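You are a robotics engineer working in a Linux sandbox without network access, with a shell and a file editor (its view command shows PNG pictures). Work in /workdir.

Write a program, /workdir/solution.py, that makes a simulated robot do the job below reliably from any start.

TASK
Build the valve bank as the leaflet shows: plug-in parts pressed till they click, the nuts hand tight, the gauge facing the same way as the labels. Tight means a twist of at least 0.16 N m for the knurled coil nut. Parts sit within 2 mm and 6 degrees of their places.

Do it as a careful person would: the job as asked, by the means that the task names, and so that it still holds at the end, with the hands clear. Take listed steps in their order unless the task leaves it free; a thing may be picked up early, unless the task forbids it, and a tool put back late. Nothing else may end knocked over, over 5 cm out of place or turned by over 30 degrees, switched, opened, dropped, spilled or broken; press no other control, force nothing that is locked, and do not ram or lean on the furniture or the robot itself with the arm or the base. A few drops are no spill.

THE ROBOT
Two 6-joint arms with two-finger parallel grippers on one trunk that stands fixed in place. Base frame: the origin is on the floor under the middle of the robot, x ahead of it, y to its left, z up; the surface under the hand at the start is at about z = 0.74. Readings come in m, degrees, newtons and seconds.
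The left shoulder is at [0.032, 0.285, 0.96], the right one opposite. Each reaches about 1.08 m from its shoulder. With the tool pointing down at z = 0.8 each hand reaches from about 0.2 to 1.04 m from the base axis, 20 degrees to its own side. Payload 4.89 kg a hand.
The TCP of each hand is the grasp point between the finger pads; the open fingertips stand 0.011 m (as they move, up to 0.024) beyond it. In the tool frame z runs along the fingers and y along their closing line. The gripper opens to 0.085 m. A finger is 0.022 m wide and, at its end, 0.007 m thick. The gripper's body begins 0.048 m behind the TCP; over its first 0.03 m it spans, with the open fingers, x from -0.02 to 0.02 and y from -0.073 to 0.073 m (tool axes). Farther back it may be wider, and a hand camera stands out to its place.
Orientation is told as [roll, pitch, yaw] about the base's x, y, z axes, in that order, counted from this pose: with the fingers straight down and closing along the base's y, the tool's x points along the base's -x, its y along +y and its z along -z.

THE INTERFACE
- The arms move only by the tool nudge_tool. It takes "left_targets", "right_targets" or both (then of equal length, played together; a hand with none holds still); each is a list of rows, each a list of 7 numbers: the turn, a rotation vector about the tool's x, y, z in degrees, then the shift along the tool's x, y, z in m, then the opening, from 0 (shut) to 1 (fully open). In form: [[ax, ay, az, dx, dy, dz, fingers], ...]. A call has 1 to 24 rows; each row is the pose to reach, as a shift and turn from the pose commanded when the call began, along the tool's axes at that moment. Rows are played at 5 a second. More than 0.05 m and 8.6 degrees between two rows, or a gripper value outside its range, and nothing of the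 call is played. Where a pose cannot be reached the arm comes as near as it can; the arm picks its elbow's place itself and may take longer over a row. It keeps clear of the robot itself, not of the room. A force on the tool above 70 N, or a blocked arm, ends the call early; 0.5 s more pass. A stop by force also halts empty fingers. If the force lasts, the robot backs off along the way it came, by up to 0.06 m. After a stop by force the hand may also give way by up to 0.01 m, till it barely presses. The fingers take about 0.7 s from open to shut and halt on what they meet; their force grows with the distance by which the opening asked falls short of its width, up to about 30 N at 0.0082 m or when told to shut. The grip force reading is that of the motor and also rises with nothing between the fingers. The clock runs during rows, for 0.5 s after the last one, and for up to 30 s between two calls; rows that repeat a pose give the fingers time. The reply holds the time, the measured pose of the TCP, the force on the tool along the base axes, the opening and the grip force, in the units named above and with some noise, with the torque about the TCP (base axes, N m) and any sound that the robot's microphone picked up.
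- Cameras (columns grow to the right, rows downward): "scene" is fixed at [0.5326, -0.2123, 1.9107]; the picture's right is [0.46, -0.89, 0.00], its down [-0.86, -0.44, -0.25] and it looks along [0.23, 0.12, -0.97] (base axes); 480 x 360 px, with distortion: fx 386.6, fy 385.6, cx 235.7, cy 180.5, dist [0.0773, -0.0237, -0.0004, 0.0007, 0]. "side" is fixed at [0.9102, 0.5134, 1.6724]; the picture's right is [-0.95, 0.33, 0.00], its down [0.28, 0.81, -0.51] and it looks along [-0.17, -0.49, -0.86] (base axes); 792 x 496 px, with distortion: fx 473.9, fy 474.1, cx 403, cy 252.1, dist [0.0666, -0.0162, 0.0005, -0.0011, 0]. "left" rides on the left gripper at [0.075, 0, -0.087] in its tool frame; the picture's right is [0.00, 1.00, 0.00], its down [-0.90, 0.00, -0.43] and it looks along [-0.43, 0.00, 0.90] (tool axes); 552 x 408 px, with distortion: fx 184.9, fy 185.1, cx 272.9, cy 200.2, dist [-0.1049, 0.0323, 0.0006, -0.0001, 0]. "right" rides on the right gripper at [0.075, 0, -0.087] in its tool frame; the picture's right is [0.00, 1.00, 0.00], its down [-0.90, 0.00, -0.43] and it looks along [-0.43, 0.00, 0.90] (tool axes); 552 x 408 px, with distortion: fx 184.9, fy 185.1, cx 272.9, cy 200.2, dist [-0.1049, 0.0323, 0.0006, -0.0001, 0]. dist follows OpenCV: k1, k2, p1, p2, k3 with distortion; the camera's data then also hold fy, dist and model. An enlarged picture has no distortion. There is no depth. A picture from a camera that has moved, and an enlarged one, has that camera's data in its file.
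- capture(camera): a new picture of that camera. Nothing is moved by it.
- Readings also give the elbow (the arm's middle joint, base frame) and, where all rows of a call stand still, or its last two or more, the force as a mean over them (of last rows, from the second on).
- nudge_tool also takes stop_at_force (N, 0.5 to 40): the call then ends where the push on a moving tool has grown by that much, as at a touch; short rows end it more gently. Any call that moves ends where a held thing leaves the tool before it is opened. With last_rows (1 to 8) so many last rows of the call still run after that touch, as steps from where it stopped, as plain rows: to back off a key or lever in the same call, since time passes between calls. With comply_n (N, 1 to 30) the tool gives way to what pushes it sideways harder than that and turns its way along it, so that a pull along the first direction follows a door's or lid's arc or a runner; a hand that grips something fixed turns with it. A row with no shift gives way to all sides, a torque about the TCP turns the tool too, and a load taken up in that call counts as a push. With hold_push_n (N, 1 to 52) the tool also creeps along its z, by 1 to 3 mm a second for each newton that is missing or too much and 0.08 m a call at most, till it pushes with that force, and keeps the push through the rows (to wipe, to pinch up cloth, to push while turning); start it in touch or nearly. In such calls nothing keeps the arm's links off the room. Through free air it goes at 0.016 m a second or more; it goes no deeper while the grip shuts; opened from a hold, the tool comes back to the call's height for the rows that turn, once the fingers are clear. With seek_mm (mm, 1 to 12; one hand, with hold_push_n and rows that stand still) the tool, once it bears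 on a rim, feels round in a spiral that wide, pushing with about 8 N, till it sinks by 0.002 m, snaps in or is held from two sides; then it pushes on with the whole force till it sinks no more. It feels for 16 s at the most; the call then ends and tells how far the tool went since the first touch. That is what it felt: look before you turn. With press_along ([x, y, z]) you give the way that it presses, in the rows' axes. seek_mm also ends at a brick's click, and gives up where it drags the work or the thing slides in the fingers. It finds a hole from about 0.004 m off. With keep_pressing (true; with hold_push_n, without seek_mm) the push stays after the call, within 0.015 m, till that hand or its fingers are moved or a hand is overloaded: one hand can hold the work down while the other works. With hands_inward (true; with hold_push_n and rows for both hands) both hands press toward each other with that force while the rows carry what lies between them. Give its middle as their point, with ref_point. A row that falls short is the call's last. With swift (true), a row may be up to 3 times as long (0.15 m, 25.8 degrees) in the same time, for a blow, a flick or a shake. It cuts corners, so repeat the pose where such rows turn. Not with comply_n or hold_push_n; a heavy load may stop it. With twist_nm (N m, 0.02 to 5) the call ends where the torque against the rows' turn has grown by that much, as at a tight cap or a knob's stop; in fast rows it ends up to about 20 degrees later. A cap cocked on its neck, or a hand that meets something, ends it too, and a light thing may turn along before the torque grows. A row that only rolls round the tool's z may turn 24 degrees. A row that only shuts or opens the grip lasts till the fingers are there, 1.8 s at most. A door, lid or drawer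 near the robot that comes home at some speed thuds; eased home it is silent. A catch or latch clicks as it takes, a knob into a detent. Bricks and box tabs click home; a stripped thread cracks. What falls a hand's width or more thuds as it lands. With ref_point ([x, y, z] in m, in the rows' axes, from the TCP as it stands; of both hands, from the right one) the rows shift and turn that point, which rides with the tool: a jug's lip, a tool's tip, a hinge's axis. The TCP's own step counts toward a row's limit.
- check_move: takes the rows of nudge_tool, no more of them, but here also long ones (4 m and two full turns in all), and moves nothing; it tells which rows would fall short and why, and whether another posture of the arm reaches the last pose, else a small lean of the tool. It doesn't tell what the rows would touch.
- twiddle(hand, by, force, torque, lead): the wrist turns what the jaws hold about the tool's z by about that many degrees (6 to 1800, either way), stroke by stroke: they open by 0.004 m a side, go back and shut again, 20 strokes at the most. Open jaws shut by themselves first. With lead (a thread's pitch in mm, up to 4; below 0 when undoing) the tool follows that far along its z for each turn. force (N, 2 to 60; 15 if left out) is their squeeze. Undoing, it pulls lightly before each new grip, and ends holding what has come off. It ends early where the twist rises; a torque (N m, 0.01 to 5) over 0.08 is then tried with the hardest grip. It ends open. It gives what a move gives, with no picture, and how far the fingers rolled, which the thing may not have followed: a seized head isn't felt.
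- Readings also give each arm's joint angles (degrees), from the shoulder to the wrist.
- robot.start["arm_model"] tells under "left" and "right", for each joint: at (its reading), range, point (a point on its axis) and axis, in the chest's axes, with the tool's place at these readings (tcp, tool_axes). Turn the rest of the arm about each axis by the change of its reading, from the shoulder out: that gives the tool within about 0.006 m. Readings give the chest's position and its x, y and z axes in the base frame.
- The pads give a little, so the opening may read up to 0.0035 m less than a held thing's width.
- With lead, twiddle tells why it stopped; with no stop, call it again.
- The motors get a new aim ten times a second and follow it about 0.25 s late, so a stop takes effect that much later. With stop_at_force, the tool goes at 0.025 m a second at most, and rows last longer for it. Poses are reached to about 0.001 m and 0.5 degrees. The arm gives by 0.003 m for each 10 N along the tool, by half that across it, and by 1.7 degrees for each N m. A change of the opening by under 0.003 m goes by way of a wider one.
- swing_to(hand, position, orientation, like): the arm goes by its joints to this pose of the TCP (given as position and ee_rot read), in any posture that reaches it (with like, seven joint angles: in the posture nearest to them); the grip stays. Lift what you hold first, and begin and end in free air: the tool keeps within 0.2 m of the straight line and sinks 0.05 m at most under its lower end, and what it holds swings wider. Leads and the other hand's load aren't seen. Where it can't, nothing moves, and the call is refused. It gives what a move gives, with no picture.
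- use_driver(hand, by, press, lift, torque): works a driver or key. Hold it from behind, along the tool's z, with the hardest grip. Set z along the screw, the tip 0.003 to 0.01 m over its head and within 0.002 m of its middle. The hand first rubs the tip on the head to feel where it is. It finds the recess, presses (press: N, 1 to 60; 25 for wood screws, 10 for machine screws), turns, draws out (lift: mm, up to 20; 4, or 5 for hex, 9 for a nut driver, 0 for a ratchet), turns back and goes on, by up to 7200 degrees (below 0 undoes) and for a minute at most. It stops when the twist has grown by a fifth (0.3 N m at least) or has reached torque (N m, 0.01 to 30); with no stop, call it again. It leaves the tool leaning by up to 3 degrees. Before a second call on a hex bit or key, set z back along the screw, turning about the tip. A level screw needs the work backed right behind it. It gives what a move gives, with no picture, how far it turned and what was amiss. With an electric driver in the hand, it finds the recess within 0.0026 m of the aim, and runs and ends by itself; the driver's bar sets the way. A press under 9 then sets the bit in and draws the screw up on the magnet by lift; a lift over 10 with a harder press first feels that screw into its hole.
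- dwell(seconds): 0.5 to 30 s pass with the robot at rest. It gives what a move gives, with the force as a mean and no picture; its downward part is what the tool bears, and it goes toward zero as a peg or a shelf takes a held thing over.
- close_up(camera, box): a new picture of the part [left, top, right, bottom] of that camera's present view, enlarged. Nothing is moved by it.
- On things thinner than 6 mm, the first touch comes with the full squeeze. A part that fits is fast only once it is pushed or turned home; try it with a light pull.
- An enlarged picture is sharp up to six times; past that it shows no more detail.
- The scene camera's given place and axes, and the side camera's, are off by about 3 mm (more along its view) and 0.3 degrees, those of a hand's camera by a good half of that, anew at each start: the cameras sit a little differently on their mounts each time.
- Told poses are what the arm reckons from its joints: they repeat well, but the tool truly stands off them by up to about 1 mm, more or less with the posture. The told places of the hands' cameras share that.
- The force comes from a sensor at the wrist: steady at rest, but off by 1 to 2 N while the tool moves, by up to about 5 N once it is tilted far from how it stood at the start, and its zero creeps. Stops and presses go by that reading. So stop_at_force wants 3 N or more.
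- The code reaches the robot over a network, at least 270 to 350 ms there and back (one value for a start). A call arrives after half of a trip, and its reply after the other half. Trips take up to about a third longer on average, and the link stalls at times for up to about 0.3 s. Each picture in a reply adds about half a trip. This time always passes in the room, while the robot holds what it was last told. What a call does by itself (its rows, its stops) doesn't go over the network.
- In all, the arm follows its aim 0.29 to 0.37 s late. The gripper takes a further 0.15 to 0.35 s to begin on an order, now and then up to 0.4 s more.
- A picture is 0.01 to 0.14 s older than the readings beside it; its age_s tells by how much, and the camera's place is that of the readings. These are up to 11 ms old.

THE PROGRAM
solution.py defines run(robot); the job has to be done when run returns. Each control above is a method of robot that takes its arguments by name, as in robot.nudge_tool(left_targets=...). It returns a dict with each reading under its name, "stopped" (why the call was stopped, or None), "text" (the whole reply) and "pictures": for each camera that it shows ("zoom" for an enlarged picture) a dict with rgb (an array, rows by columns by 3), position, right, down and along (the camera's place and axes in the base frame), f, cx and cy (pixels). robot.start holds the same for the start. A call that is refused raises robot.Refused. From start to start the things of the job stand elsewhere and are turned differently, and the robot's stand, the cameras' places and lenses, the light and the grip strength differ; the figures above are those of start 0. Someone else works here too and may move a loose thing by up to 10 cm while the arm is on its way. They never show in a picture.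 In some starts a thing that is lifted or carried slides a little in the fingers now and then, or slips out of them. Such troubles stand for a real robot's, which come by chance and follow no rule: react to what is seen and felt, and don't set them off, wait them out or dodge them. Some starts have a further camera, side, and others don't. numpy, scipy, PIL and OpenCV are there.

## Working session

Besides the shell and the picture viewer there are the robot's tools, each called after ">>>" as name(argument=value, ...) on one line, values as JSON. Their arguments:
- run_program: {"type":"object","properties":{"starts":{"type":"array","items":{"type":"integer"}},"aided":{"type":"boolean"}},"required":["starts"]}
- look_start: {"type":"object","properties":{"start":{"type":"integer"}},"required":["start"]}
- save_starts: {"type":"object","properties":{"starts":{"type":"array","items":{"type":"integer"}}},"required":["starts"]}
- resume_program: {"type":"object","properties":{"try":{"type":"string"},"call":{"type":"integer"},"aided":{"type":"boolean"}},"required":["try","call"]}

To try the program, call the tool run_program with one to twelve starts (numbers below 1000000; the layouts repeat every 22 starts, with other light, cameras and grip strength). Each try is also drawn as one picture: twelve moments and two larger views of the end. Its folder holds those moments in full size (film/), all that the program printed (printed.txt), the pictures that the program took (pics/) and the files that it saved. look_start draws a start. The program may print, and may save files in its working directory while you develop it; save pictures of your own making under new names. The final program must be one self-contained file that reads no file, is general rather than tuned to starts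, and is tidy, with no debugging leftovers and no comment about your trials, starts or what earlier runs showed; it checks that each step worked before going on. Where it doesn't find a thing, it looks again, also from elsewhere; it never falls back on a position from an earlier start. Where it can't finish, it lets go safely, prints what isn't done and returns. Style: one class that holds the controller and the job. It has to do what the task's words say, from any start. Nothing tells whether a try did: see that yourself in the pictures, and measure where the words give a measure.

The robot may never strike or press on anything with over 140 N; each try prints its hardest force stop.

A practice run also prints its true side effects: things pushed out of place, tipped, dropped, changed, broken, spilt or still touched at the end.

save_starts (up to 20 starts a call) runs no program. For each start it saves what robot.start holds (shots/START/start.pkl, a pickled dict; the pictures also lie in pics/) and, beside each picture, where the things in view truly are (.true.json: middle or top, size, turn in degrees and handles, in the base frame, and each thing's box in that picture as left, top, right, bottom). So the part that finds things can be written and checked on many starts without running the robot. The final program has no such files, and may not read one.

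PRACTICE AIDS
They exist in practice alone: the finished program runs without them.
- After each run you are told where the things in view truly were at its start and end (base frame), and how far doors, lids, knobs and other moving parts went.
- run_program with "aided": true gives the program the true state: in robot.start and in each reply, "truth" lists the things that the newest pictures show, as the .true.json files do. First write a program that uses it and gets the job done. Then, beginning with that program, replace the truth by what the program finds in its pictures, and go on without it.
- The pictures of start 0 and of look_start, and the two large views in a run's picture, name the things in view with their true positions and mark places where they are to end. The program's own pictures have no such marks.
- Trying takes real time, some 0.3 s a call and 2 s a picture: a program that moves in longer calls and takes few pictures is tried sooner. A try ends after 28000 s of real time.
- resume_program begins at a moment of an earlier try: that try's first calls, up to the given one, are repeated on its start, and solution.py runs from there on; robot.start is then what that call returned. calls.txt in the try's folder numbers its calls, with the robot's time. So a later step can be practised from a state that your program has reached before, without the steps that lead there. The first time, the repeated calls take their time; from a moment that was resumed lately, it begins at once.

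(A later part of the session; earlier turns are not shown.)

View /tmp/end.png

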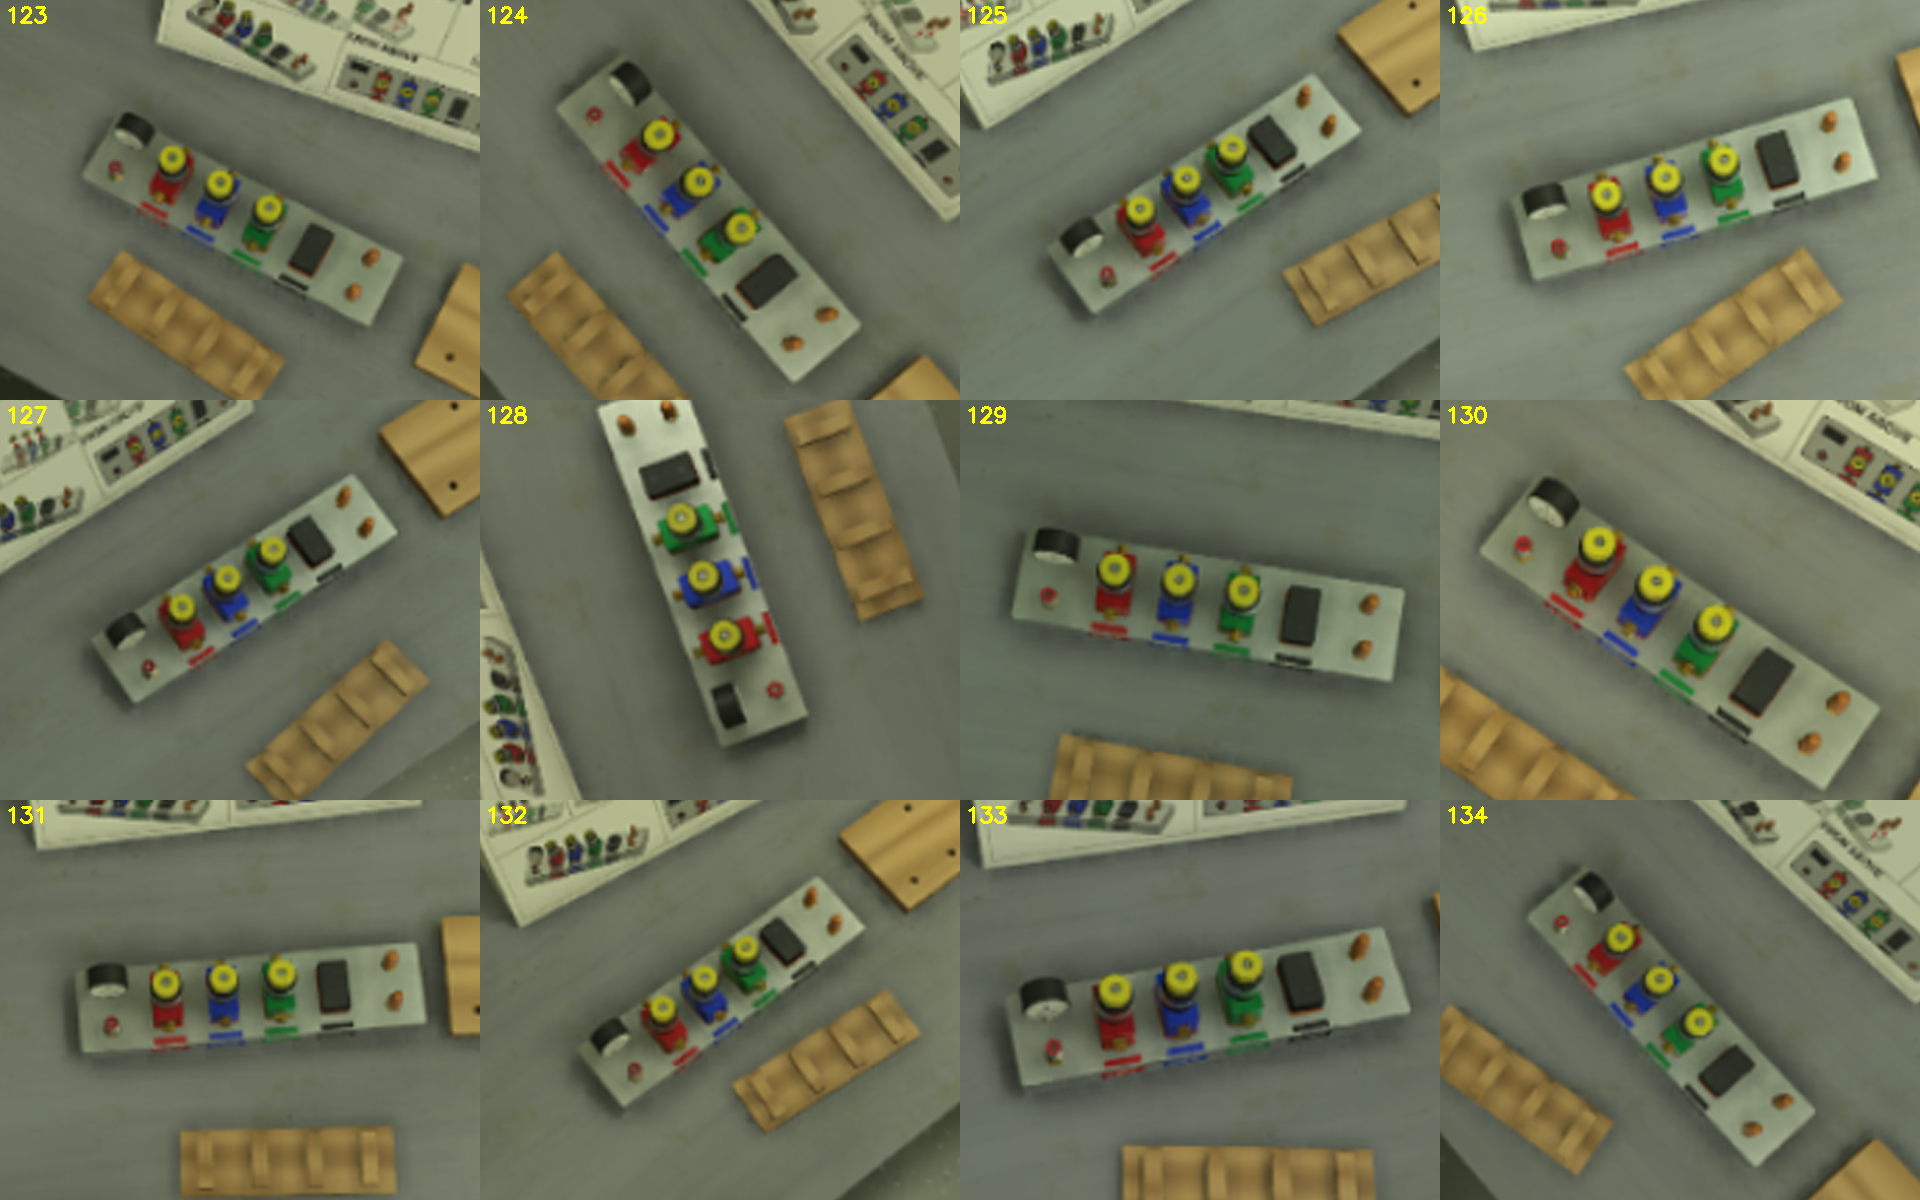

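View /tmp/s131.png

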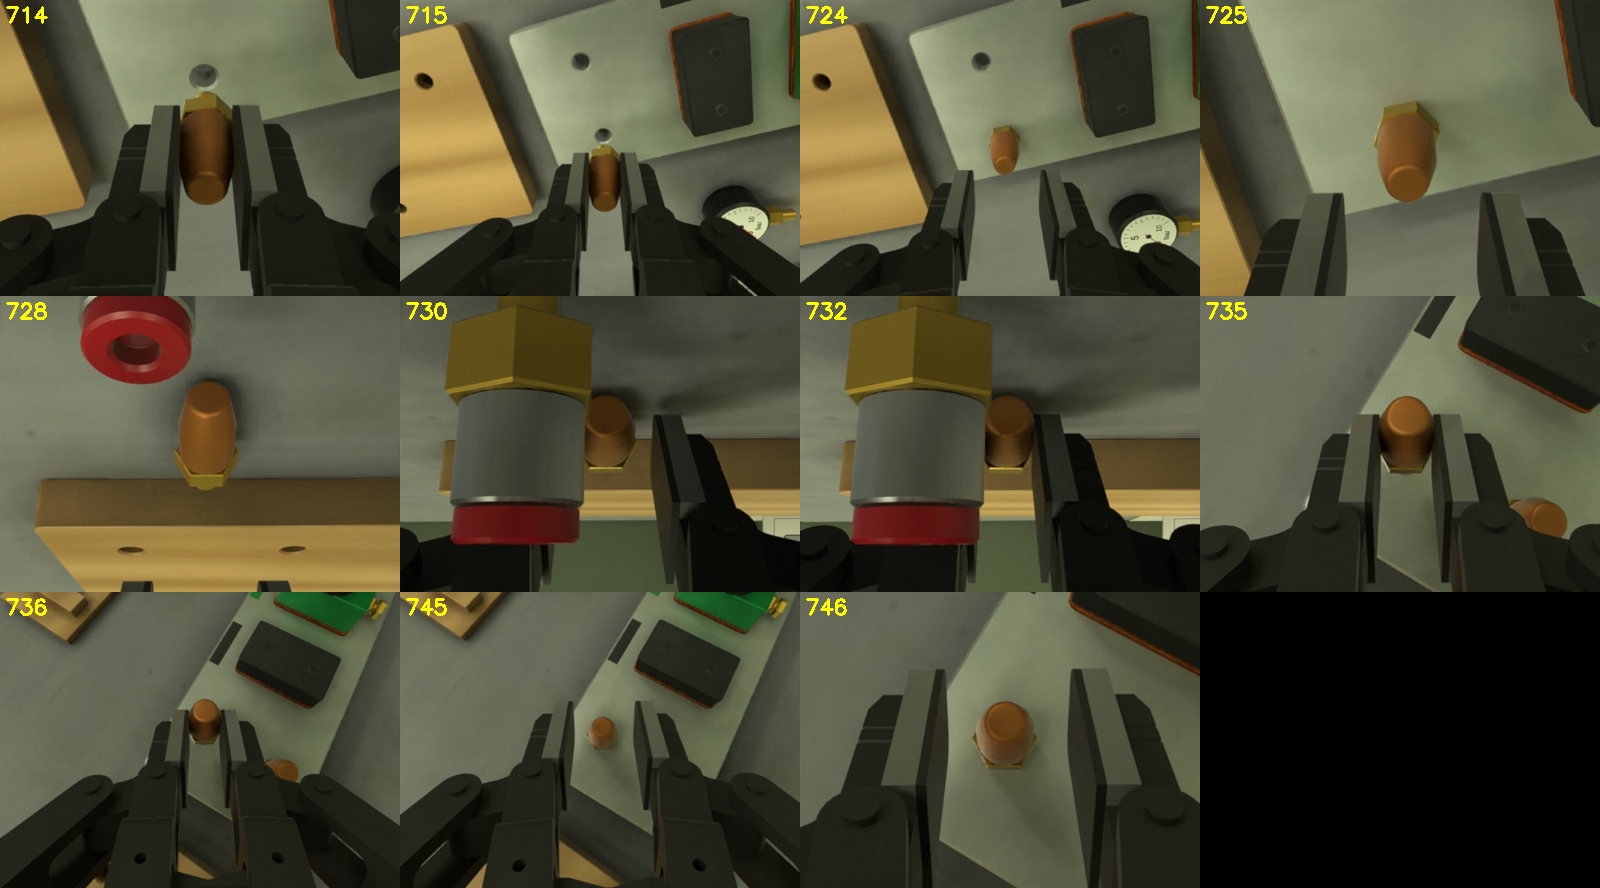

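>>> run_program(starts=[135,136,137,138,139,140,141,142,143,144,145,146])

```text
start 135: the program ran to its end; ended at 683 s after 344 calls; force stops 0; side effects: none; picture: runs/035_start135/film.png
truly, at the start (base frame, m): valve gasket middle [0.751, -0.046, 0.758], turned -82.0 degrees; valve gasket middle [0.759, -0.101, 0.758], turned -82.0 degrees; valve gasket middle [0.766, -0.157, 0.758], turned -82.0 degrees; valve gasket middle [0.774, -0.212, 0.758], turned -82.0 degrees; solenoid coil middle [0.788, 0.225, 0.755], turned -2.0 degrees; solenoid coil middle [0.902, 0.269, 0.755], turned -74.0 degrees; solenoid coil middle [0.817, 0.106, 0.755], turned 101.0 degrees; plug-in valve middle [1.021, -0.107, 0.773], turned 168.0 degrees; plug-in valve middle [0.676, 0.327, 0.773], turned -4.0 degrees; plug-in valve middle [1.003, 0.139, 0.773], turned -92.0 degrees; knurled coil nut middle [0.98, 0.34, 0.746], turned 178.0 degrees; knurled coil nut middle [0.699, 0.105, 0.746], turned -45.0 degrees; knurled coil nut middle [0.673, 0.033, 0.746], turned 13.0 degrees; blanking block middle [0.746, -0.429, 0.748], turned -92.0 degrees; manifold gauge middle [0.714, -0.406, 0.757], turned -139.0 degrees; supply coupling middle [0.783, -0.485, 0.758], turned 47.0 degrees
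truly, at the end (base frame, m): valve gasket middle [0.899, -0.207, 0.77], turned -90.0 degrees; valve gasket middle [0.9, -0.15, 0.77], turned -90.0 degrees; valve gasket middle [0.9, -0.033, 0.77], turned -90.0 degrees; valve gasket middle [0.9, -0.091, 0.77], turned -89.0 degrees; solenoid coil middle [0.899, -0.091, 0.812], turned 26.0 degrees; solenoid coil middle [0.899, -0.149, 0.812], turned -43.0 degrees; solenoid coil middle [0.9, -0.034, 0.812], turned 59.0 degrees; plug-in valve middle [0.9, -0.034, 0.804], turned 90.0 degrees; plug-in valve middle [0.9, -0.091, 0.804], turned -90.0 degrees; plug-in valve middle [0.9, -0.149, 0.804], turned -90.0 degrees; knurled coil nut middle [0.98, 0.34, 0.746], turned 178.0 degrees; knurled coil nut middle [0.799, 0.027, 0.746], turned -24.0 degrees; knurled coil nut middle [0.9, -0.034, 0.84], turned -146.0 degrees; blanking block middle [0.9, -0.207, 0.779], turned 90.0 degrees; manifold gauge middle [0.714, -0.406, 0.757], turned -139.0 degrees; supply coupling middle [0.783, -0.485, 0.758], turned 47.0 degrees
Step 12, nut: the nut has slipped out of the fingers
Step 12, nut: there is no free way
Step 12, nut: there is no free way
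Step 12, nut: there is no free way
Step 12, nut: there is no free way
Step 12, nut: there is no free way
Step 12, nut: there is no free way
Step 12, nut: there is no free way
Step 12, nut: there is no free way
Step 12, nut: there is no free way
Step 12, nut: there is no free way
Stopped: the nut can't be fitted
Not done: nut, nut, nut, silencer, silencer, coupling, gauge

start 136: the program ran to its end; ended at 1761 s after 801 calls; force stops 0; side effects: none; picture: runs/035_start136/film.png
truly, at the start (base frame, m): valve gasket middle [0.713, -0.107, 0.758], turned -88.0 degrees; valve gasket middle [0.715, -0.163, 0.758], turned -88.0 degrees; valve gasket middle [0.718, -0.219, 0.758], turned -88.0 degrees; valve gasket middle [0.72, -0.275, 0.758], turned -88.0 degrees; solenoid coil middle [0.983, 0.318, 0.755], turned -127.0 degrees; solenoid coil middle [0.845, 0.154, 0.755], turned 24.0 degrees; solenoid coil middle [0.982, -0.127, 0.755], turned -5.0 degrees; plug-in valve middle [0.657, 0.041, 0.773], turned -102.0 degrees; plug-in valve middle [0.645, 0.247, 0.773], turned -41.0 degrees; plug-in valve middle [0.92, 0.075, 0.773], turned 21.0 degrees; knurled coil nut middle [0.711, 0.294, 0.746], turned 106.0 degrees; knurled coil nut middle [0.839, 0.101, 0.746], turned 96.0 degrees; knurled coil nut middle [0.644, -0.029, 0.746], turned -37.0 degrees; blanking block middle [0.717, -0.396, 0.748], turned -147.0 degrees; manifold gauge middle [0.825, -0.409, 0.751], turned 80.0 degrees; supply coupling middle [0.648, -0.191, 0.758], turned -158.0 degrees
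truly, at the end (base frame, m): valve gasket middle [0.85, -0.255, 0.77], turned -90.0 degrees; valve gasket middle [0.85, -0.197, 0.77], turned -90.0 degrees; valve gasket middle [0.85, -0.139, 0.769], turned -90.0 degrees; valve gasket middle [0.851, -0.081, 0.769], turned -90.0 degrees; solenoid coil middle [0.85, -0.198, 0.812], turned 132.0 degrees; solenoid coil middle [0.851, -0.082, 0.812], turned -5.0 degrees; solenoid coil middle [0.85, -0.139, 0.812], turned 24.0 degrees; plug-in valve middle [0.85, -0.081, 0.804], turned -90.0 degrees; plug-in valve middle [0.85, -0.139, 0.804], turned -90.0 degrees; plug-in valve middle [0.85, -0.197, 0.805], turned 90.0 degrees; knurled coil nut middle [0.85, -0.197, 0.833], turned 32.0 degrees; knurled coil nut middle [0.85, -0.139, 0.833], turned 50.0 degrees; knurled coil nut middle [0.85, -0.081, 0.833], turned -44.0 degrees; blanking block middle [0.85, -0.255, 0.779], turned -91.0 degrees; manifold gauge middle [0.872, -0.022, 0.789], turned -91.0 degrees; supply coupling middle [0.827, -0.022, 0.776], turned -92.0 degrees
Step 1, gasket: the hand meets something
Step 1, gasket: the gasket has slipped out of the fingers
Step 9, coil: the coil has slipped out of the fingers
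Step 11, coil: the coil has slipped out of the fingers
Step 18, gauge: the gauge isn't where it was
The valve bank is built.

start 137: the program ran to its end; ended at 1648 s after 723 calls; force stops 0; side effects: none; picture: runs/035_start137/film.png
truly, at the start (base frame, m): valve gasket middle [0.708, 0.017, 0.758], turned -89.0 degrees; valve gasket middle [0.709, -0.039, 0.758], turned -89.0 degrees; valve gasket middle [0.71, -0.095, 0.758], turned -89.0 degrees; valve gasket middle [0.712, -0.151, 0.758], turned -89.0 degrees; solenoid coil middle [0.963, 0.125, 0.755], turned 32.0 degrees; solenoid coil middle [0.633, 0.368, 0.755], turned -40.0 degrees; solenoid coil middle [0.628, 0.059, 0.755], turned 80.0 degrees; plug-in valve middle [0.714, 0.365, 0.773], turned -60.0 degrees; plug-in valve middle [0.902, 0.402, 0.773], turned -26.0 degrees; plug-in valve middle [0.835, 0.245, 0.773], turned 161.0 degrees; knurled coil nut middle [0.731, 0.122, 0.746], turned -30.0 degrees; knurled coil nut middle [0.785, 0.17, 0.746], turned -67.0 degrees; knurled coil nut middle [0.942, 0.186, 0.746], turned -161.0 degrees; blanking block middle [0.693, -0.44, 0.748], turned -16.0 degrees; manifold gauge middle [0.955, -0.255, 0.751], turned 131.0 degrees; supply coupling middle [0.768, -0.209, 0.758], turned -46.0 degrees
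truly, at the end (base frame, m): valve gasket middle [0.85, -0.208, 0.77], turned -90.0 degrees; valve gasket middle [0.85, -0.149, 0.77], turned -90.0 degrees; valve gasket middle [0.849, -0.092, 0.77], turned -90.0 degrees; valve gasket middle [0.85, -0.033, 0.77], turned -91.0 degrees; solenoid coil middle [0.85, -0.149, 0.812], turned 27.0 degrees; solenoid coil middle [0.85, -0.092, 0.812], turned -86.0 degrees; solenoid coil middle [0.85, -0.034, 0.812], turned 35.0 degrees; plug-in valve middle [0.85, -0.033, 0.804], turned -91.0 degrees; plug-in valve middle [0.85, -0.092, 0.805], turned -91.0 degrees; plug-in valve middle [0.85, -0.149, 0.804], turned 89.0 degrees; knurled coil nut middle [0.85, -0.033, 0.833], turned -18.0 degrees; knurled coil nut middle [0.85, -0.091, 0.833], turned -133.0 degrees; knurled coil nut middle [0.85, -0.149, 0.833], turned -166.0 degrees; blanking block middle [0.85, -0.207, 0.779], turned 90.0 degrees; manifold gauge middle [0.871, 0.026, 0.789], turned -90.0 degrees; supply coupling middle [0.826, 0.026, 0.776], turned -92.0 degrees
The valve bank is built.

start 138: the program ran to its end; ended at 1752 s after 782 calls; force stops 0; side effects: none; picture: runs/035_start138/film.png
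truly, at the start (base frame, m): valve gasket middle [0.735, -0.072, 0.758], turned -93.0 degrees; valve gasket middle [0.733, -0.128, 0.758], turned -93.0 degrees; valve gasket middle [0.73, -0.184, 0.758], turned -93.0 degrees; valve gasket middle [0.728, -0.24, 0.758], turned -93.0 degrees; solenoid coil middle [0.824, 0.396, 0.755], turned 150.0 degrees; solenoid coil middle [0.687, 0.025, 0.755], turned -139.0 degrees; solenoid coil middle [0.657, -0.147, 0.755], turned 75.0 degrees; plug-in valve middle [0.803, 0.115, 0.773], turned 159.0 degrees; plug-in valve middle [1.018, 0.115, 0.773], turned -114.0 degrees; plug-in valve middle [0.715, 0.286, 0.773], turned -158.0 degrees; knurled coil nut middle [0.807, 0.192, 0.746], turned -25.0 degrees; knurled coil nut middle [0.776, 0.257, 0.746], turned 68.0 degrees; knurled coil nut middle [0.914, 0.319, 0.746], turned -77.0 degrees; blanking block middle [1.012, -0.192, 0.748], turned -120.0 degrees; manifold gauge middle [1.109, -0.487, 0.751], turned -26.0 degrees; supply coupling middle [1.048, -0.452, 0.758], turned -155.0 degrees
truly, at the end (base frame, m): valve gasket middle [0.9, -0.207, 0.77], turned -90.0 degrees; valve gasket middle [0.9, -0.15, 0.769], turned -91.0 degrees; valve gasket middle [0.899, -0.091, 0.769], turned -90.0 degrees; valve gasket middle [0.9, -0.033, 0.77], turned -90.0 degrees; solenoid coil middle [0.9, -0.149, 0.812], turned 180.0 degrees; solenoid coil middle [0.9, -0.091, 0.812], turned -127.0 degrees; solenoid coil middle [0.9, -0.033, 0.812], turned 103.0 degrees; plug-in valve middle [0.9, -0.033, 0.804], turned 90.0 degrees; plug-in valve middle [0.9, -0.091, 0.804], turned -91.0 degrees; plug-in valve middle [0.9, -0.149, 0.804], turned -90.0 degrees; knurled coil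 nut middle [0.9, -0.033, 0.833], turned -11.0 degrees; knurled coil nut middle [0.9, -0.091, 0.833], turned 48.0 degrees; knurled coil nut middle [0.9, -0.149, 0.833], turned -70.0 degrees; blanking block middle [0.9, -0.207, 0.779], turned -90.0 degrees; manifold gauge middle [0.921, 0.026, 0.789], turned -90.0 degrees; supply coupling middle [0.876, 0.026, 0.776], turned -150.0 degrees
Step 8, blanking block: the blanking block has slipped out of the fingers
The valve bank is built.

start 139: the program ran to its end; ended at 1794 s after 754 calls; force stops 0; side effects: none; picture: runs/035_start139/film.png
truly, at the start (base frame, m): valve gasket middle [0.657, -0.024, 0.758], turned -93.0 degrees; valve gasket middle [0.654, -0.08, 0.758], turned -93.0 degrees; valve gasket middle [0.652, -0.136, 0.758], turned -93.0 degrees; valve gasket middle [0.649, -0.192, 0.758], turned -93.0 degrees; solenoid coil middle [0.658, 0.038, 0.755], turned 179.0 degrees; solenoid coil middle [0.847, 0.235, 0.755], turned 43.0 degrees; solenoid coil middle [0.767, 0.017, 0.755], turned 171.0 degrees; plug-in valve middle [0.899, 0.132, 0.773], turned 129.0 degrees; plug-in valve middle [0.772, 0.34, 0.773], turned 102.0 degrees; plug-in valve middle [0.653, 0.212, 0.773], turned 165.0 degrees; knurled coil nut middle [0.724, 0.158, 0.746], turned 174.0 degrees; knurled coil nut middle [0.652, 0.124, 0.746], turned -74.0 degrees; knurled coil nut middle [0.732, -0.259, 0.746], turned -164.0 degrees; blanking block middle [0.742, -0.561, 0.748], turned -73.0 degrees; manifold gauge middle [0.7, -0.374, 0.751], turned 127.0 degrees; supply coupling middle [0.927, -0.217, 0.758], turned 35.0 degrees
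truly, at the end (base frame, m): valve gasket middle [0.849, -0.258, 0.77], turned -90.0 degrees; valve gasket middle [0.85, -0.2, 0.77], turned -91.0 degrees; valve gasket middle [0.849, -0.142, 0.77], turned -90.0 degrees; valve gasket middle [0.849, -0.084, 0.769], turned -90.0 degrees; solenoid coil middle [0.85, -0.084, 0.812], turned 114.0 degrees; solenoid coil middle [0.85, -0.199, 0.812], turned -17.0 degrees; solenoid coil middle [0.849, -0.141, 0.812], turned -174.0 degrees; plug-in valve middle [0.85, -0.084, 0.804], turned 89.0 degrees; plug-in valve middle [0.85, -0.141, 0.804], turned 90.0 degrees; plug-in valve middle [0.849, -0.2, 0.805], turned 89.0 degrees; knurled coil nut middle [0.849, -0.2, 0.833], turned 77.0 degrees; knurled coil nut middle [0.849, -0.141, 0.833], turned -153.0 degrees; knurled coil nut middle [0.85, -0.084, 0.833], turned -168.0 degrees; blanking block middle [0.849, -0.257, 0.779], turned 90.0 degrees; manifold gauge middle [0.871, -0.024, 0.789], turned -90.0 degrees; supply coupling middle [0.826, -0.024, 0.775], turned 29.0 degrees
The valve bank is built.

start 140: the program ran to its end; ended at 1483 s after 683 calls; force stops 0; side effects: none; picture: runs/035_start140/film.png
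truly, at the start (base frame, m): valve gasket middle [0.667, -0.008, 0.758], turned -91.0 degrees; valve gasket middle [0.666, -0.064, 0.758], turned -91.0 degrees; valve gasket middle [0.665, -0.12, 0.758], turned -91.0 degrees; valve gasket middle [0.664, -0.176, 0.758], turned -91.0 degrees; solenoid coil middle [0.729, 0.064, 0.755], turned 166.0 degrees; solenoid coil middle [0.669, 0.262, 0.755], turned 154.0 degrees; solenoid coil middle [0.747, 0.135, 0.755], turned -14.0 degrees; plug-in valve middle [0.639, 0.134, 0.773], turned 90.0 degrees; plug-in valve middle [1.047, 0.144, 0.773], turned -174.0 degrees; plug-in valve middle [0.827, 0.288, 0.773], turned 32.0 degrees; knurled coil nut middle [0.905, 0.255, 0.746], turned 5.0 degrees; knurled coil nut middle [0.904, 0.199, 0.746], turned 147.0 degrees; knurled coil nut middle [0.876, 0.101, 0.746], turned -48.0 degrees; blanking block middle [0.665, -0.441, 0.748], turned 175.0 degrees; manifold gauge middle [0.727, -0.317, 0.751], turned 74.0 degrees; supply coupling middle [0.731, -0.412, 0.758], turned 99.0 degrees
truly, at the end (base frame, m): valve gasket middle [0.85, -0.208, 0.77], turned -90.0 degrees; valve gasket middle [0.85, -0.15, 0.769], turned -90.0 degrees; valve gasket middle [0.85, -0.092, 0.769], turned -90.0 degrees; valve gasket middle [0.85, -0.033, 0.769], turned -90.0 degrees; solenoid coil middle [0.85, -0.092, 0.812], turned 178.0 degrees; solenoid coil middle [0.85, -0.034, 0.812], turned 91.0 degrees; solenoid coil middle [0.85, -0.15, 0.812], turned -16.0 degrees; plug-in valve middle [0.85, -0.033, 0.804], turned 89.0 degrees; plug-in valve middle [0.85, -0.091, 0.804], turned 90.0 degrees; plug-in valve middle [0.85, -0.149, 0.804], turned 90.0 degrees; knurled coil nut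 middle [0.85, -0.033, 0.833], turned -2.0 degrees; knurled coil nut middle [0.85, -0.149, 0.833], turned 140.0 degrees; knurled coil nut middle [0.85, -0.091, 0.833], turned -99.0 degrees; blanking block middle [0.85, -0.207, 0.779], turned -90.0 degrees; manifold gauge middle [0.871, 0.026, 0.789], turned -90.0 degrees; supply coupling middle [0.826, 0.026, 0.775], turned 89.0 degrees
The valve bank is built.

start 141: the program ran to its end; ended at 1437 s after 655 calls; force stops 0; side effects: none; picture: runs/035_start141/film.png
truly, at the start (base frame, m): valve gasket middle [0.706, -0.066, 0.758], turned -94.0 degrees; valve gasket middle [0.702, -0.121, 0.758], turned -94.0 degrees; valve gasket middle [0.698, -0.177, 0.758], turned -94.0 degrees; valve gasket middle [0.694, -0.233, 0.758], turned -94.0 degrees; solenoid coil middle [0.885, 0.283, 0.755], turned 39.0 degrees; solenoid coil middle [0.771, 0.363, 0.755], turned -89.0 degrees; solenoid coil middle [0.977, 0.332, 0.755], turned -162.0 degrees; plug-in valve middle [0.968, -0.065, 0.773], turned -103.0 degrees; plug-in valve middle [0.674, 0.042, 0.773], turned -80.0 degrees; plug-in valve middle [0.711, 0.112, 0.773], turned 64.0 degrees; knurled coil nut middle [0.894, 0.17, 0.746], turned -26.0 degrees; knurled coil nut middle [0.631, 0.205, 0.746], turned 74.0 degrees; knurled coil nut middle [0.949, 0.027, 0.746], turned -62.0 degrees; blanking block middle [0.619, -0.262, 0.748], turned -1.0 degrees; manifold gauge middle [0.961, -0.312, 0.751], turned 177.0 degrees; supply coupling middle [0.707, -0.294, 0.758], turned -48.0 degrees
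truly, at the end (base frame, m): valve gasket middle [0.849, -0.208, 0.77], turned -90.0 degrees; valve gasket middle [0.85, -0.149, 0.769], turned -90.0 degrees; valve gasket middle [0.849, -0.091, 0.769], turned -90.0 degrees; valve gasket middle [0.85, -0.034, 0.769], turned -90.0 degrees; solenoid coil middle [0.849, -0.091, 0.812], turned 8.0 degrees; solenoid coil middle [0.849, -0.149, 0.812], turned -104.0 degrees; solenoid coil middle [0.85, -0.033, 0.812], turned -179.0 degrees; plug-in valve middle [0.85, -0.033, 0.804], turned -91.0 degrees; plug-in valve middle [0.85, -0.091, 0.804], turned -91.0 degrees; plug-in valve middle [0.849, -0.149, 0.804], turned 89.0 degrees; knurled coil nut middle [0.85, -0.091, 0.833], turned -39.0 degrees; knurled coil nut middle [0.85, -0.033, 0.833], turned 77.0 degrees; knurled coil nut middle [0.849, -0.149, 0.833], turned -75.0 degrees; blanking block middle [0.849, -0.207, 0.779], turned 90.0 degrees; manifold gauge middle [0.871, 0.026, 0.789], turned -90.0 degrees; supply coupling middle [0.826, 0.026, 0.775], turned -90.0 degrees
The valve bank is built.

start 142: the program ran to its end; ended at 1463 s after 690 calls; force stops 0; side effects: none; picture: runs/035_start142/film.png
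truly, at the start (base frame, m): valve gasket middle [0.676, -0.21, 0.758], turned -86.0 degrees; valve gasket middle [0.68, -0.266, 0.758], turned -86.0 degrees; valve gasket middle [0.683, -0.322, 0.758], turned -86.0 degrees; valve gasket middle [0.687, -0.378, 0.758], turned -86.0 degrees; solenoid coil middle [0.767, 0.151, 0.755], turned 21.0 degrees; solenoid coil middle [0.674, 0.041, 0.755], turned -2.0 degrees; solenoid coil middle [0.704, -0.101, 0.755], turned 53.0 degrees; plug-in valve middle [0.96, 0.139, 0.773], turned -9.0 degrees; plug-in valve middle [0.989, 0.012, 0.773], turned 50.0 degrees; plug-in valve middle [0.829, 0.047, 0.773], turned 140.0 degrees; knurled coil nut middle [0.76, 0.211, 0.746], turned -96.0 degrees; knurled coil nut middle [0.637, 0.091, 0.746], turned -146.0 degrees; knurled coil nut middle [0.631, -0.013, 0.746], turned -26.0 degrees; blanking block middle [0.681, -0.528, 0.748], turned -1.0 degrees; manifold gauge middle [0.944, -0.36, 0.751], turned -128.0 degrees; supply coupling middle [0.959, -0.444, 0.758], turned -124.0 degrees
truly, at the end (base frame, m): valve gasket middle [0.849, -0.192, 0.769], turned -90.0 degrees; valve gasket middle [0.85, -0.134, 0.769], turned -90.0 degrees; valve gasket middle [0.849, -0.25, 0.77], turned -90.0 degrees; valve gasket middle [0.85, -0.308, 0.77], turned -90.0 degrees; solenoid coil middle [0.849, -0.25, 0.812], turned 17.0 degrees; solenoid coil middle [0.85, -0.192, 0.812], turned 11.0 degrees; solenoid coil middle [0.85, -0.134, 0.812], turned 96.0 degrees; plug-in valve middle [0.85, -0.134, 0.804], turned -90.0 degrees; plug-in valve middle [0.85, -0.192, 0.804], turned 90.0 degrees; plug-in valve middle [0.85, -0.25, 0.804], turned 90.0 degrees; knurled coil nut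 middle [0.85, -0.25, 0.833], turned -152.0 degrees; knurled coil nut middle [0.85, -0.134, 0.833], turned 177.0 degrees; knurled coil nut middle [0.85, -0.192, 0.833], turned -56.0 degrees; blanking block middle [0.85, -0.307, 0.779], turned -90.0 degrees; manifold gauge middle [0.871, -0.074, 0.789], turned -90.0 degrees; supply coupling middle [0.826, -0.074, 0.776], turned -151.0 degrees
Step 13, nut: the nut isn't where it was
The valve bank is built.

start 143: the program ran to its end; ended at 1902 s after 869 calls; force stops 0; side effects: none; picture: runs/035_start143/film.png
truly, at the start (base frame, m): valve gasket middle [0.757, -0.117, 0.758], turned -112.0 degrees; valve gasket middle [0.736, -0.169, 0.758], turned -112.0 degrees; valve gasket middle [0.716, -0.221, 0.758], turned -112.0 degrees; valve gasket middle [0.695, -0.273, 0.758], turned -112.0 degrees; solenoid coil middle [0.909, 0.205, 0.755], turned -53.0 degrees; solenoid coil middle [0.661, 0.24, 0.755], turned -45.0 degrees; solenoid coil middle [0.719, 0.157, 0.755], turned -137.0 degrees; plug-in valve middle [0.75, 0.26, 0.773], turned 177.0 degrees; plug-in valve middle [0.781, 0.157, 0.773], turned 11.0 degrees; plug-in valve middle [0.755, 0.356, 0.773], turned -37.0 degrees; knurled coil nut middle [0.868, 0.282, 0.746], turned -40.0 degrees; knurled coil nut middle [0.98, 0.314, 0.746], turned 5.0 degrees; knurled coil nut middle [1.008, 0.244, 0.746], turned -76.0 degrees; blanking block middle [0.842, -0.641, 0.748], turned -15.0 degrees; manifold gauge middle [0.746, -0.403, 0.751], turned 88.0 degrees; supply coupling middle [0.683, -0.449, 0.758], turned 99.0 degrees
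truly, at the end (base frame, m): valve gasket middle [0.9, -0.207, 0.77], turned -90.0 degrees; valve gasket middle [0.899, -0.149, 0.769], turned -90.0 degrees; valve gasket middle [0.9, -0.091, 0.769], turned -91.0 degrees; valve gasket middle [0.9, -0.033, 0.769], turned -90.0 degrees; solenoid coil middle [0.9, -0.149, 0.812], turned -23.0 degrees; solenoid coil middle [0.899, -0.033, 0.812], turned -97.0 degrees; solenoid coil middle [0.899, -0.091, 0.812], turned -126.0 degrees; plug-in valve middle [0.9, -0.033, 0.804], turned 89.0 degrees; plug-in valve middle [0.9, -0.091, 0.804], turned -90.0 degrees; plug-in valve middle [0.9, -0.149, 0.804], turned -90.0 degrees; knurled coil nut middle [0.9, -0.033, 0.833], turned -44.0 degrees; knurled coil nut middle [0.9, -0.091, 0.833], turned 33.0 degrees; knurled coil nut middle [0.9, -0.149, 0.833], turned -64.0 degrees; blanking block middle [0.9, -0.207, 0.779], turned 90.0 degrees; manifold gauge middle [0.921, 0.026, 0.789], turned -91.0 degrees; supply coupling middle [0.876, 0.026, 0.776], turned 91.0 degrees
Step 8, blanking block: the blanking block has slipped out of the fingers
The valve bank is built.

start 144: the program ran to its end; ended at 1351 s after 631 calls; force stops 0; side effects: none; picture: runs/035_start144/film.png
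truly, at the start (base frame, m): valve gasket middle [0.711, -0.101, 0.758], turned -92.0 degrees; valve gasket middle [0.709, -0.157, 0.758], turned -92.0 degrees; valve gasket middle [0.707, -0.213, 0.758], turned -92.0 degrees; valve gasket middle [0.706, -0.269, 0.758], turned -92.0 degrees; solenoid coil middle [0.647, 0.291, 0.755], turned -109.0 degrees; solenoid coil middle [0.953, -0.106, 0.755], turned 69.0 degrees; solenoid coil middle [0.67, 0.01, 0.755], turned -5.0 degrees; plug-in valve middle [0.989, 0.029, 0.773], turned 79.0 degrees; plug-in valve middle [0.767, 0.328, 0.773], turned 141.0 degrees; plug-in valve middle [1.055, 0.179, 0.773], turned -78.0 degrees; knurled coil nut middle [0.746, -0.04, 0.746], turned -83.0 degrees; knurled coil nut middle [0.63, -0.266, 0.746], turned 143.0 degrees; knurled coil nut middle [0.701, 0.097, 0.746], turned 164.0 degrees; blanking block middle [0.66, -0.539, 0.748], turned -1.0 degrees; manifold gauge middle [0.775, -0.64, 0.751], turned 77.0 degrees; supply coupling middle [0.743, -0.332, 0.758], turned -150.0 degrees
truly, at the end (base frame, m): valve gasket middle [0.849, -0.257, 0.77], turned -90.0 degrees; valve gasket middle [0.849, -0.199, 0.77], turned -90.0 degrees; valve gasket middle [0.849, -0.141, 0.77], turned -90.0 degrees; valve gasket middle [0.849, -0.083, 0.77], turned -90.0 degrees; solenoid coil middle [0.849, -0.141, 0.812], turned -93.0 degrees; solenoid coil middle [0.849, -0.199, 0.812], turned 56.0 degrees; solenoid coil middle [0.849, -0.084, 0.812], turned -51.0 degrees; plug-in valve middle [0.849, -0.083, 0.804], turned 90.0 degrees; plug-in valve middle [0.849, -0.141, 0.804], turned 90.0 degrees; plug-in valve middle [0.849, -0.199, 0.804], turned -91.0 degrees; knurled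 coil nut middle [0.849, -0.141, 0.833], turned -152.0 degrees; knurled coil nut middle [0.849, -0.199, 0.833], turned 71.0 degrees; knurled coil nut middle [0.849, -0.083, 0.833], turned 127.0 degrees; blanking block middle [0.849, -0.257, 0.779], turned 90.0 degrees; manifold gauge middle [0.87, -0.024, 0.789], turned -90.0 degrees; supply coupling middle [0.825, -0.024, 0.775], turned -90.0 degrees
The valve bank is built.

start 145: the program ran to its end; ended at 1417 s after 641 calls; force stops 0; side effects: none; picture: runs/035_start145/film.png
truly, at the start (base frame, m): valve gasket middle [0.721, -0.093, 0.758], turned -96.0 degrees; valve gasket middle [0.715, -0.148, 0.758], turned -96.0 degrees; valve gasket middle [0.709, -0.204, 0.758], turned -96.0 degrees; valve gasket middle [0.703, -0.26, 0.758], turned -96.0 degrees; solenoid coil middle [0.928, 0.282, 0.755], turned 99.0 degrees; solenoid coil middle [0.871, 0.089, 0.755], turned 27.0 degrees; solenoid coil middle [0.719, 0.26, 0.755], turned 12.0 degrees; plug-in valve middle [0.858, 0.191, 0.773], turned -58.0 degrees; plug-in valve middle [0.641, -0.009, 0.773], turned 177.0 degrees; plug-in valve middle [0.774, 0.103, 0.773], turned -164.0 degrees; knurled coil nut middle [0.698, 0.073, 0.746], turned 129.0 degrees; knurled coil nut middle [0.779, 0.187, 0.746], turned 178.0 degrees; knurled coil nut middle [0.615, -0.212, 0.746], turned -100.0 degrees; blanking block middle [0.747, -0.359, 0.748], turned 145.0 degrees; manifold gauge middle [0.712, -0.481, 0.751], turned 2.0 degrees; supply coupling middle [0.688, -0.617, 0.758], turned -72.0 degrees
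truly, at the end (base frame, m): valve gasket middle [0.849, -0.257, 0.77], turned -90.0 degrees; valve gasket middle [0.85, -0.2, 0.77], turned -90.0 degrees; valve gasket middle [0.849, -0.142, 0.769], turned -90.0 degrees; valve gasket middle [0.85, -0.084, 0.77], turned -90.0 degrees; solenoid coil middle [0.849, -0.199, 0.812], turned 38.0 degrees; solenoid coil middle [0.849, -0.141, 0.812], turned 88.0 degrees; solenoid coil middle [0.85, -0.084, 0.812], turned -19.0 degrees; plug-in valve middle [0.85, -0.084, 0.804], turned -90.0 degrees; plug-in valve middle [0.849, -0.141, 0.804], turned 90.0 degrees; plug-in valve middle [0.849, -0.199, 0.804], turned 90.0 degrees; knurled coil nut middle [0.849, -0.141, 0.833], turned 45.0 degrees; knurled coil nut middle [0.849, -0.199, 0.833], turned 109.0 degrees; knurled coil nut middle [0.849, -0.084, 0.833], turned -104.0 degrees; blanking block middle [0.849, -0.257, 0.779], turned -90.0 degrees; manifold gauge middle [0.871, -0.024, 0.789], turned -90.0 degrees; supply coupling middle [0.826, -0.024, 0.776], turned -90.0 degrees
The valve bank is built.

start 146: the program ran to its end; ended at 1675 s after 754 calls; force stops 0; side effects: none; picture: runs/035_start146/film.png
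truly, at the start (base frame, m): valve gasket middle [0.681, -0.128, 0.758], turned -88.0 degrees; valve gasket middle [0.683, -0.184, 0.758], turned -88.0 degrees; valve gasket middle [0.685, -0.24, 0.758], turned -88.0 degrees; valve gasket middle [0.687, -0.296, 0.758], turned -88.0 degrees; solenoid coil middle [0.614, 0.254, 0.755], turned 126.0 degrees; solenoid coil middle [0.691, 0.087, 0.755], turned 119.0 degrees; solenoid coil middle [0.766, -0.239, 0.755], turned -135.0 degrees; plug-in valve middle [0.762, 0.082, 0.773], turned 171.0 degrees; plug-in valve middle [0.972, -0.178, 0.773], turned 51.0 degrees; plug-in valve middle [0.861, 0.274, 0.773], turned -115.0 degrees; knurled coil nut middle [1.032, 0.207, 0.746], turned -24.0 degrees; knurled coil nut middle [0.894, 0.129, 0.746], turned 62.0 degrees; knurled coil nut middle [0.64, 0.03, 0.746], turned 53.0 degrees; blanking block middle [0.645, -0.398, 0.748], turned 156.0 degrees; manifold gauge middle [0.947, -0.318, 0.751], turned 98.0 degrees; supply coupling middle [1.03, -0.359, 0.758], turned 175.0 degrees
truly, at the end (base frame, m): valve gasket middle [0.849, -0.257, 0.77], turned -90.0 degrees; valve gasket middle [0.85, -0.199, 0.769], turned -90.0 degrees; valve gasket middle [0.85, -0.14, 0.769], turned -90.0 degrees; valve gasket middle [0.85, -0.083, 0.769], turned -90.0 degrees; solenoid coil middle [0.85, -0.083, 0.812], turned 54.0 degrees; solenoid coil middle [0.849, -0.199, 0.812], turned 117.0 degrees; solenoid coil middle [0.85, -0.141, 0.812], turned -118.0 degrees; plug-in valve middle [0.85, -0.083, 0.804], turned 90.0 degrees; plug-in valve middle [0.85, -0.141, 0.804], turned 90.0 degrees; plug-in valve middle [0.85, -0.199, 0.804], turned -91.0 degrees; knurled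 coil nut middle [0.85, -0.199, 0.833], turned -46.0 degrees; knurled coil nut middle [0.85, -0.141, 0.833], turned 10.0 degrees; knurled coil nut middle [0.85, -0.083, 0.833], turned 18.0 degrees; blanking block middle [0.85, -0.257, 0.779], turned -91.0 degrees; manifold gauge middle [0.871, -0.024, 0.789], turned -90.0 degrees; supply coupling middle [0.826, -0.024, 0.775], turned 150.0 degrees
Step 8, blanking block: the blanking block isn't where it was
The valve bank is built.
```

```bash
cd /workdir; ls; ls runs/035_start135 | head; cat runs/035_start135/printed.txt | tail -30; tail -40 runs/035_start135/calls.txt; ls runs/035_start135/pics | tail -20
```

```text
a1.py
a2.py
a3.py
a4.py
a5.py
b2.py
b3.py
b6.py
b8.py
base.py
body.py
bundle.py
cams.pkl
chaos.py
dev.py
dev_old.py
e1.py
e2.py
e3.py
e4.py
e5.py
e6.py
ev.sh
exp.py
fix.pkl
grid.py
hooks.py
lg.sh
lib.py
mk.sh
mont.py
nutexp.py
old
om.py
parts.pkl
parts_old.pkl
pics
pr.sh
res.py
rp.py
runs
s1.py
s2.py
s3.py
s4.py
s5.py
shots
solution.py
src
start0
sv.py
t1.py
t10.py
t11.py
t12.py
t13.py
t14.py
t15.py
t16.py
t17.py
t18.py
t19.py
t2.py
t20.py
t3.py
t4.py
t5.py
t6.py
t7.py
t8.py
t9.py
util.py
v.png
v2.png
v3.png
calls.txt
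film
film.png
pics
printed.txt
solution.py
Step 12, nut: the nut has slipped out of the fingers
Step 12, nut: there is no free way
Step 12, nut: there is no free way
Step 12, nut: there is no free way
Step 12, nut: there is no free way
Step 12, nut: there is no free way
Step 12, nut: there is no free way
Step 12, nut: there is no free way
Step 12, nut: there is no free way
Step 12, nut: there is no free way
Step 12, nut: there is no free way
Stopped: the nut can't be fitted
Not done: nut, nut, nut, silencer, silencer, coupling, gauge
305 582.4 s close_up
306 584.3 s nudge_tool
307 587.5 s nudge_tool
308 589.4 s nudge_tool
309 591.1 s nudge_tool
310 593.6 s nudge_tool
311 597.1 s nudge_tool
312 597.5 s close_up
313 600.7 s nudge_tool
314 601.1 s close_up
315 604.5 s nudge_tool
316 604.9 s close_up
317 607.9 s nudge_tool
318 608.3 s close_up
319 611.5 s nudge_tool
320 611.8 s close_up
321 617.9 s nudge_tool
322 619.7 s nudge_tool
323 624.5 s nudge_tool
324 625.0 s close_up
325 643.9 s nudge_tool
326 645.2 s nudge_tool
327 647.5 s nudge_tool
328 653.0 s nudge_tool
329 654.4 s nudge_tool
330 654.9 s close_up
331 658.2 s nudge_tool
332 658.7 s close_up
333 660.5 s nudge_tool
334 660.9 s close_up
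335 662.8 s nudge_tool
336 668.1 s nudge_tool
337 668.5 s close_up
338 669.1 s close_up
339 671.6 s nudge_tool
340 673.6 s nudge_tool
341 675.9 s nudge_tool
342 678.7 s nudge_tool
343 680.4 s nudge_tool
344 682.6 s nudge_tool
356_zoom.json
356_zoom.png
358_zoom.json
358_zoom.png
360_zoom.json
360_zoom.png
362_zoom.json
362_zoom.png
366_zoom.json
366_zoom.png
373_zoom.json
373_zoom.png
376_zoom.json
376_zoom.png
378_zoom.json
378_zoom.png
381_zoom.json
381_zoom.png
382_zoom.json
382_zoom.png
```

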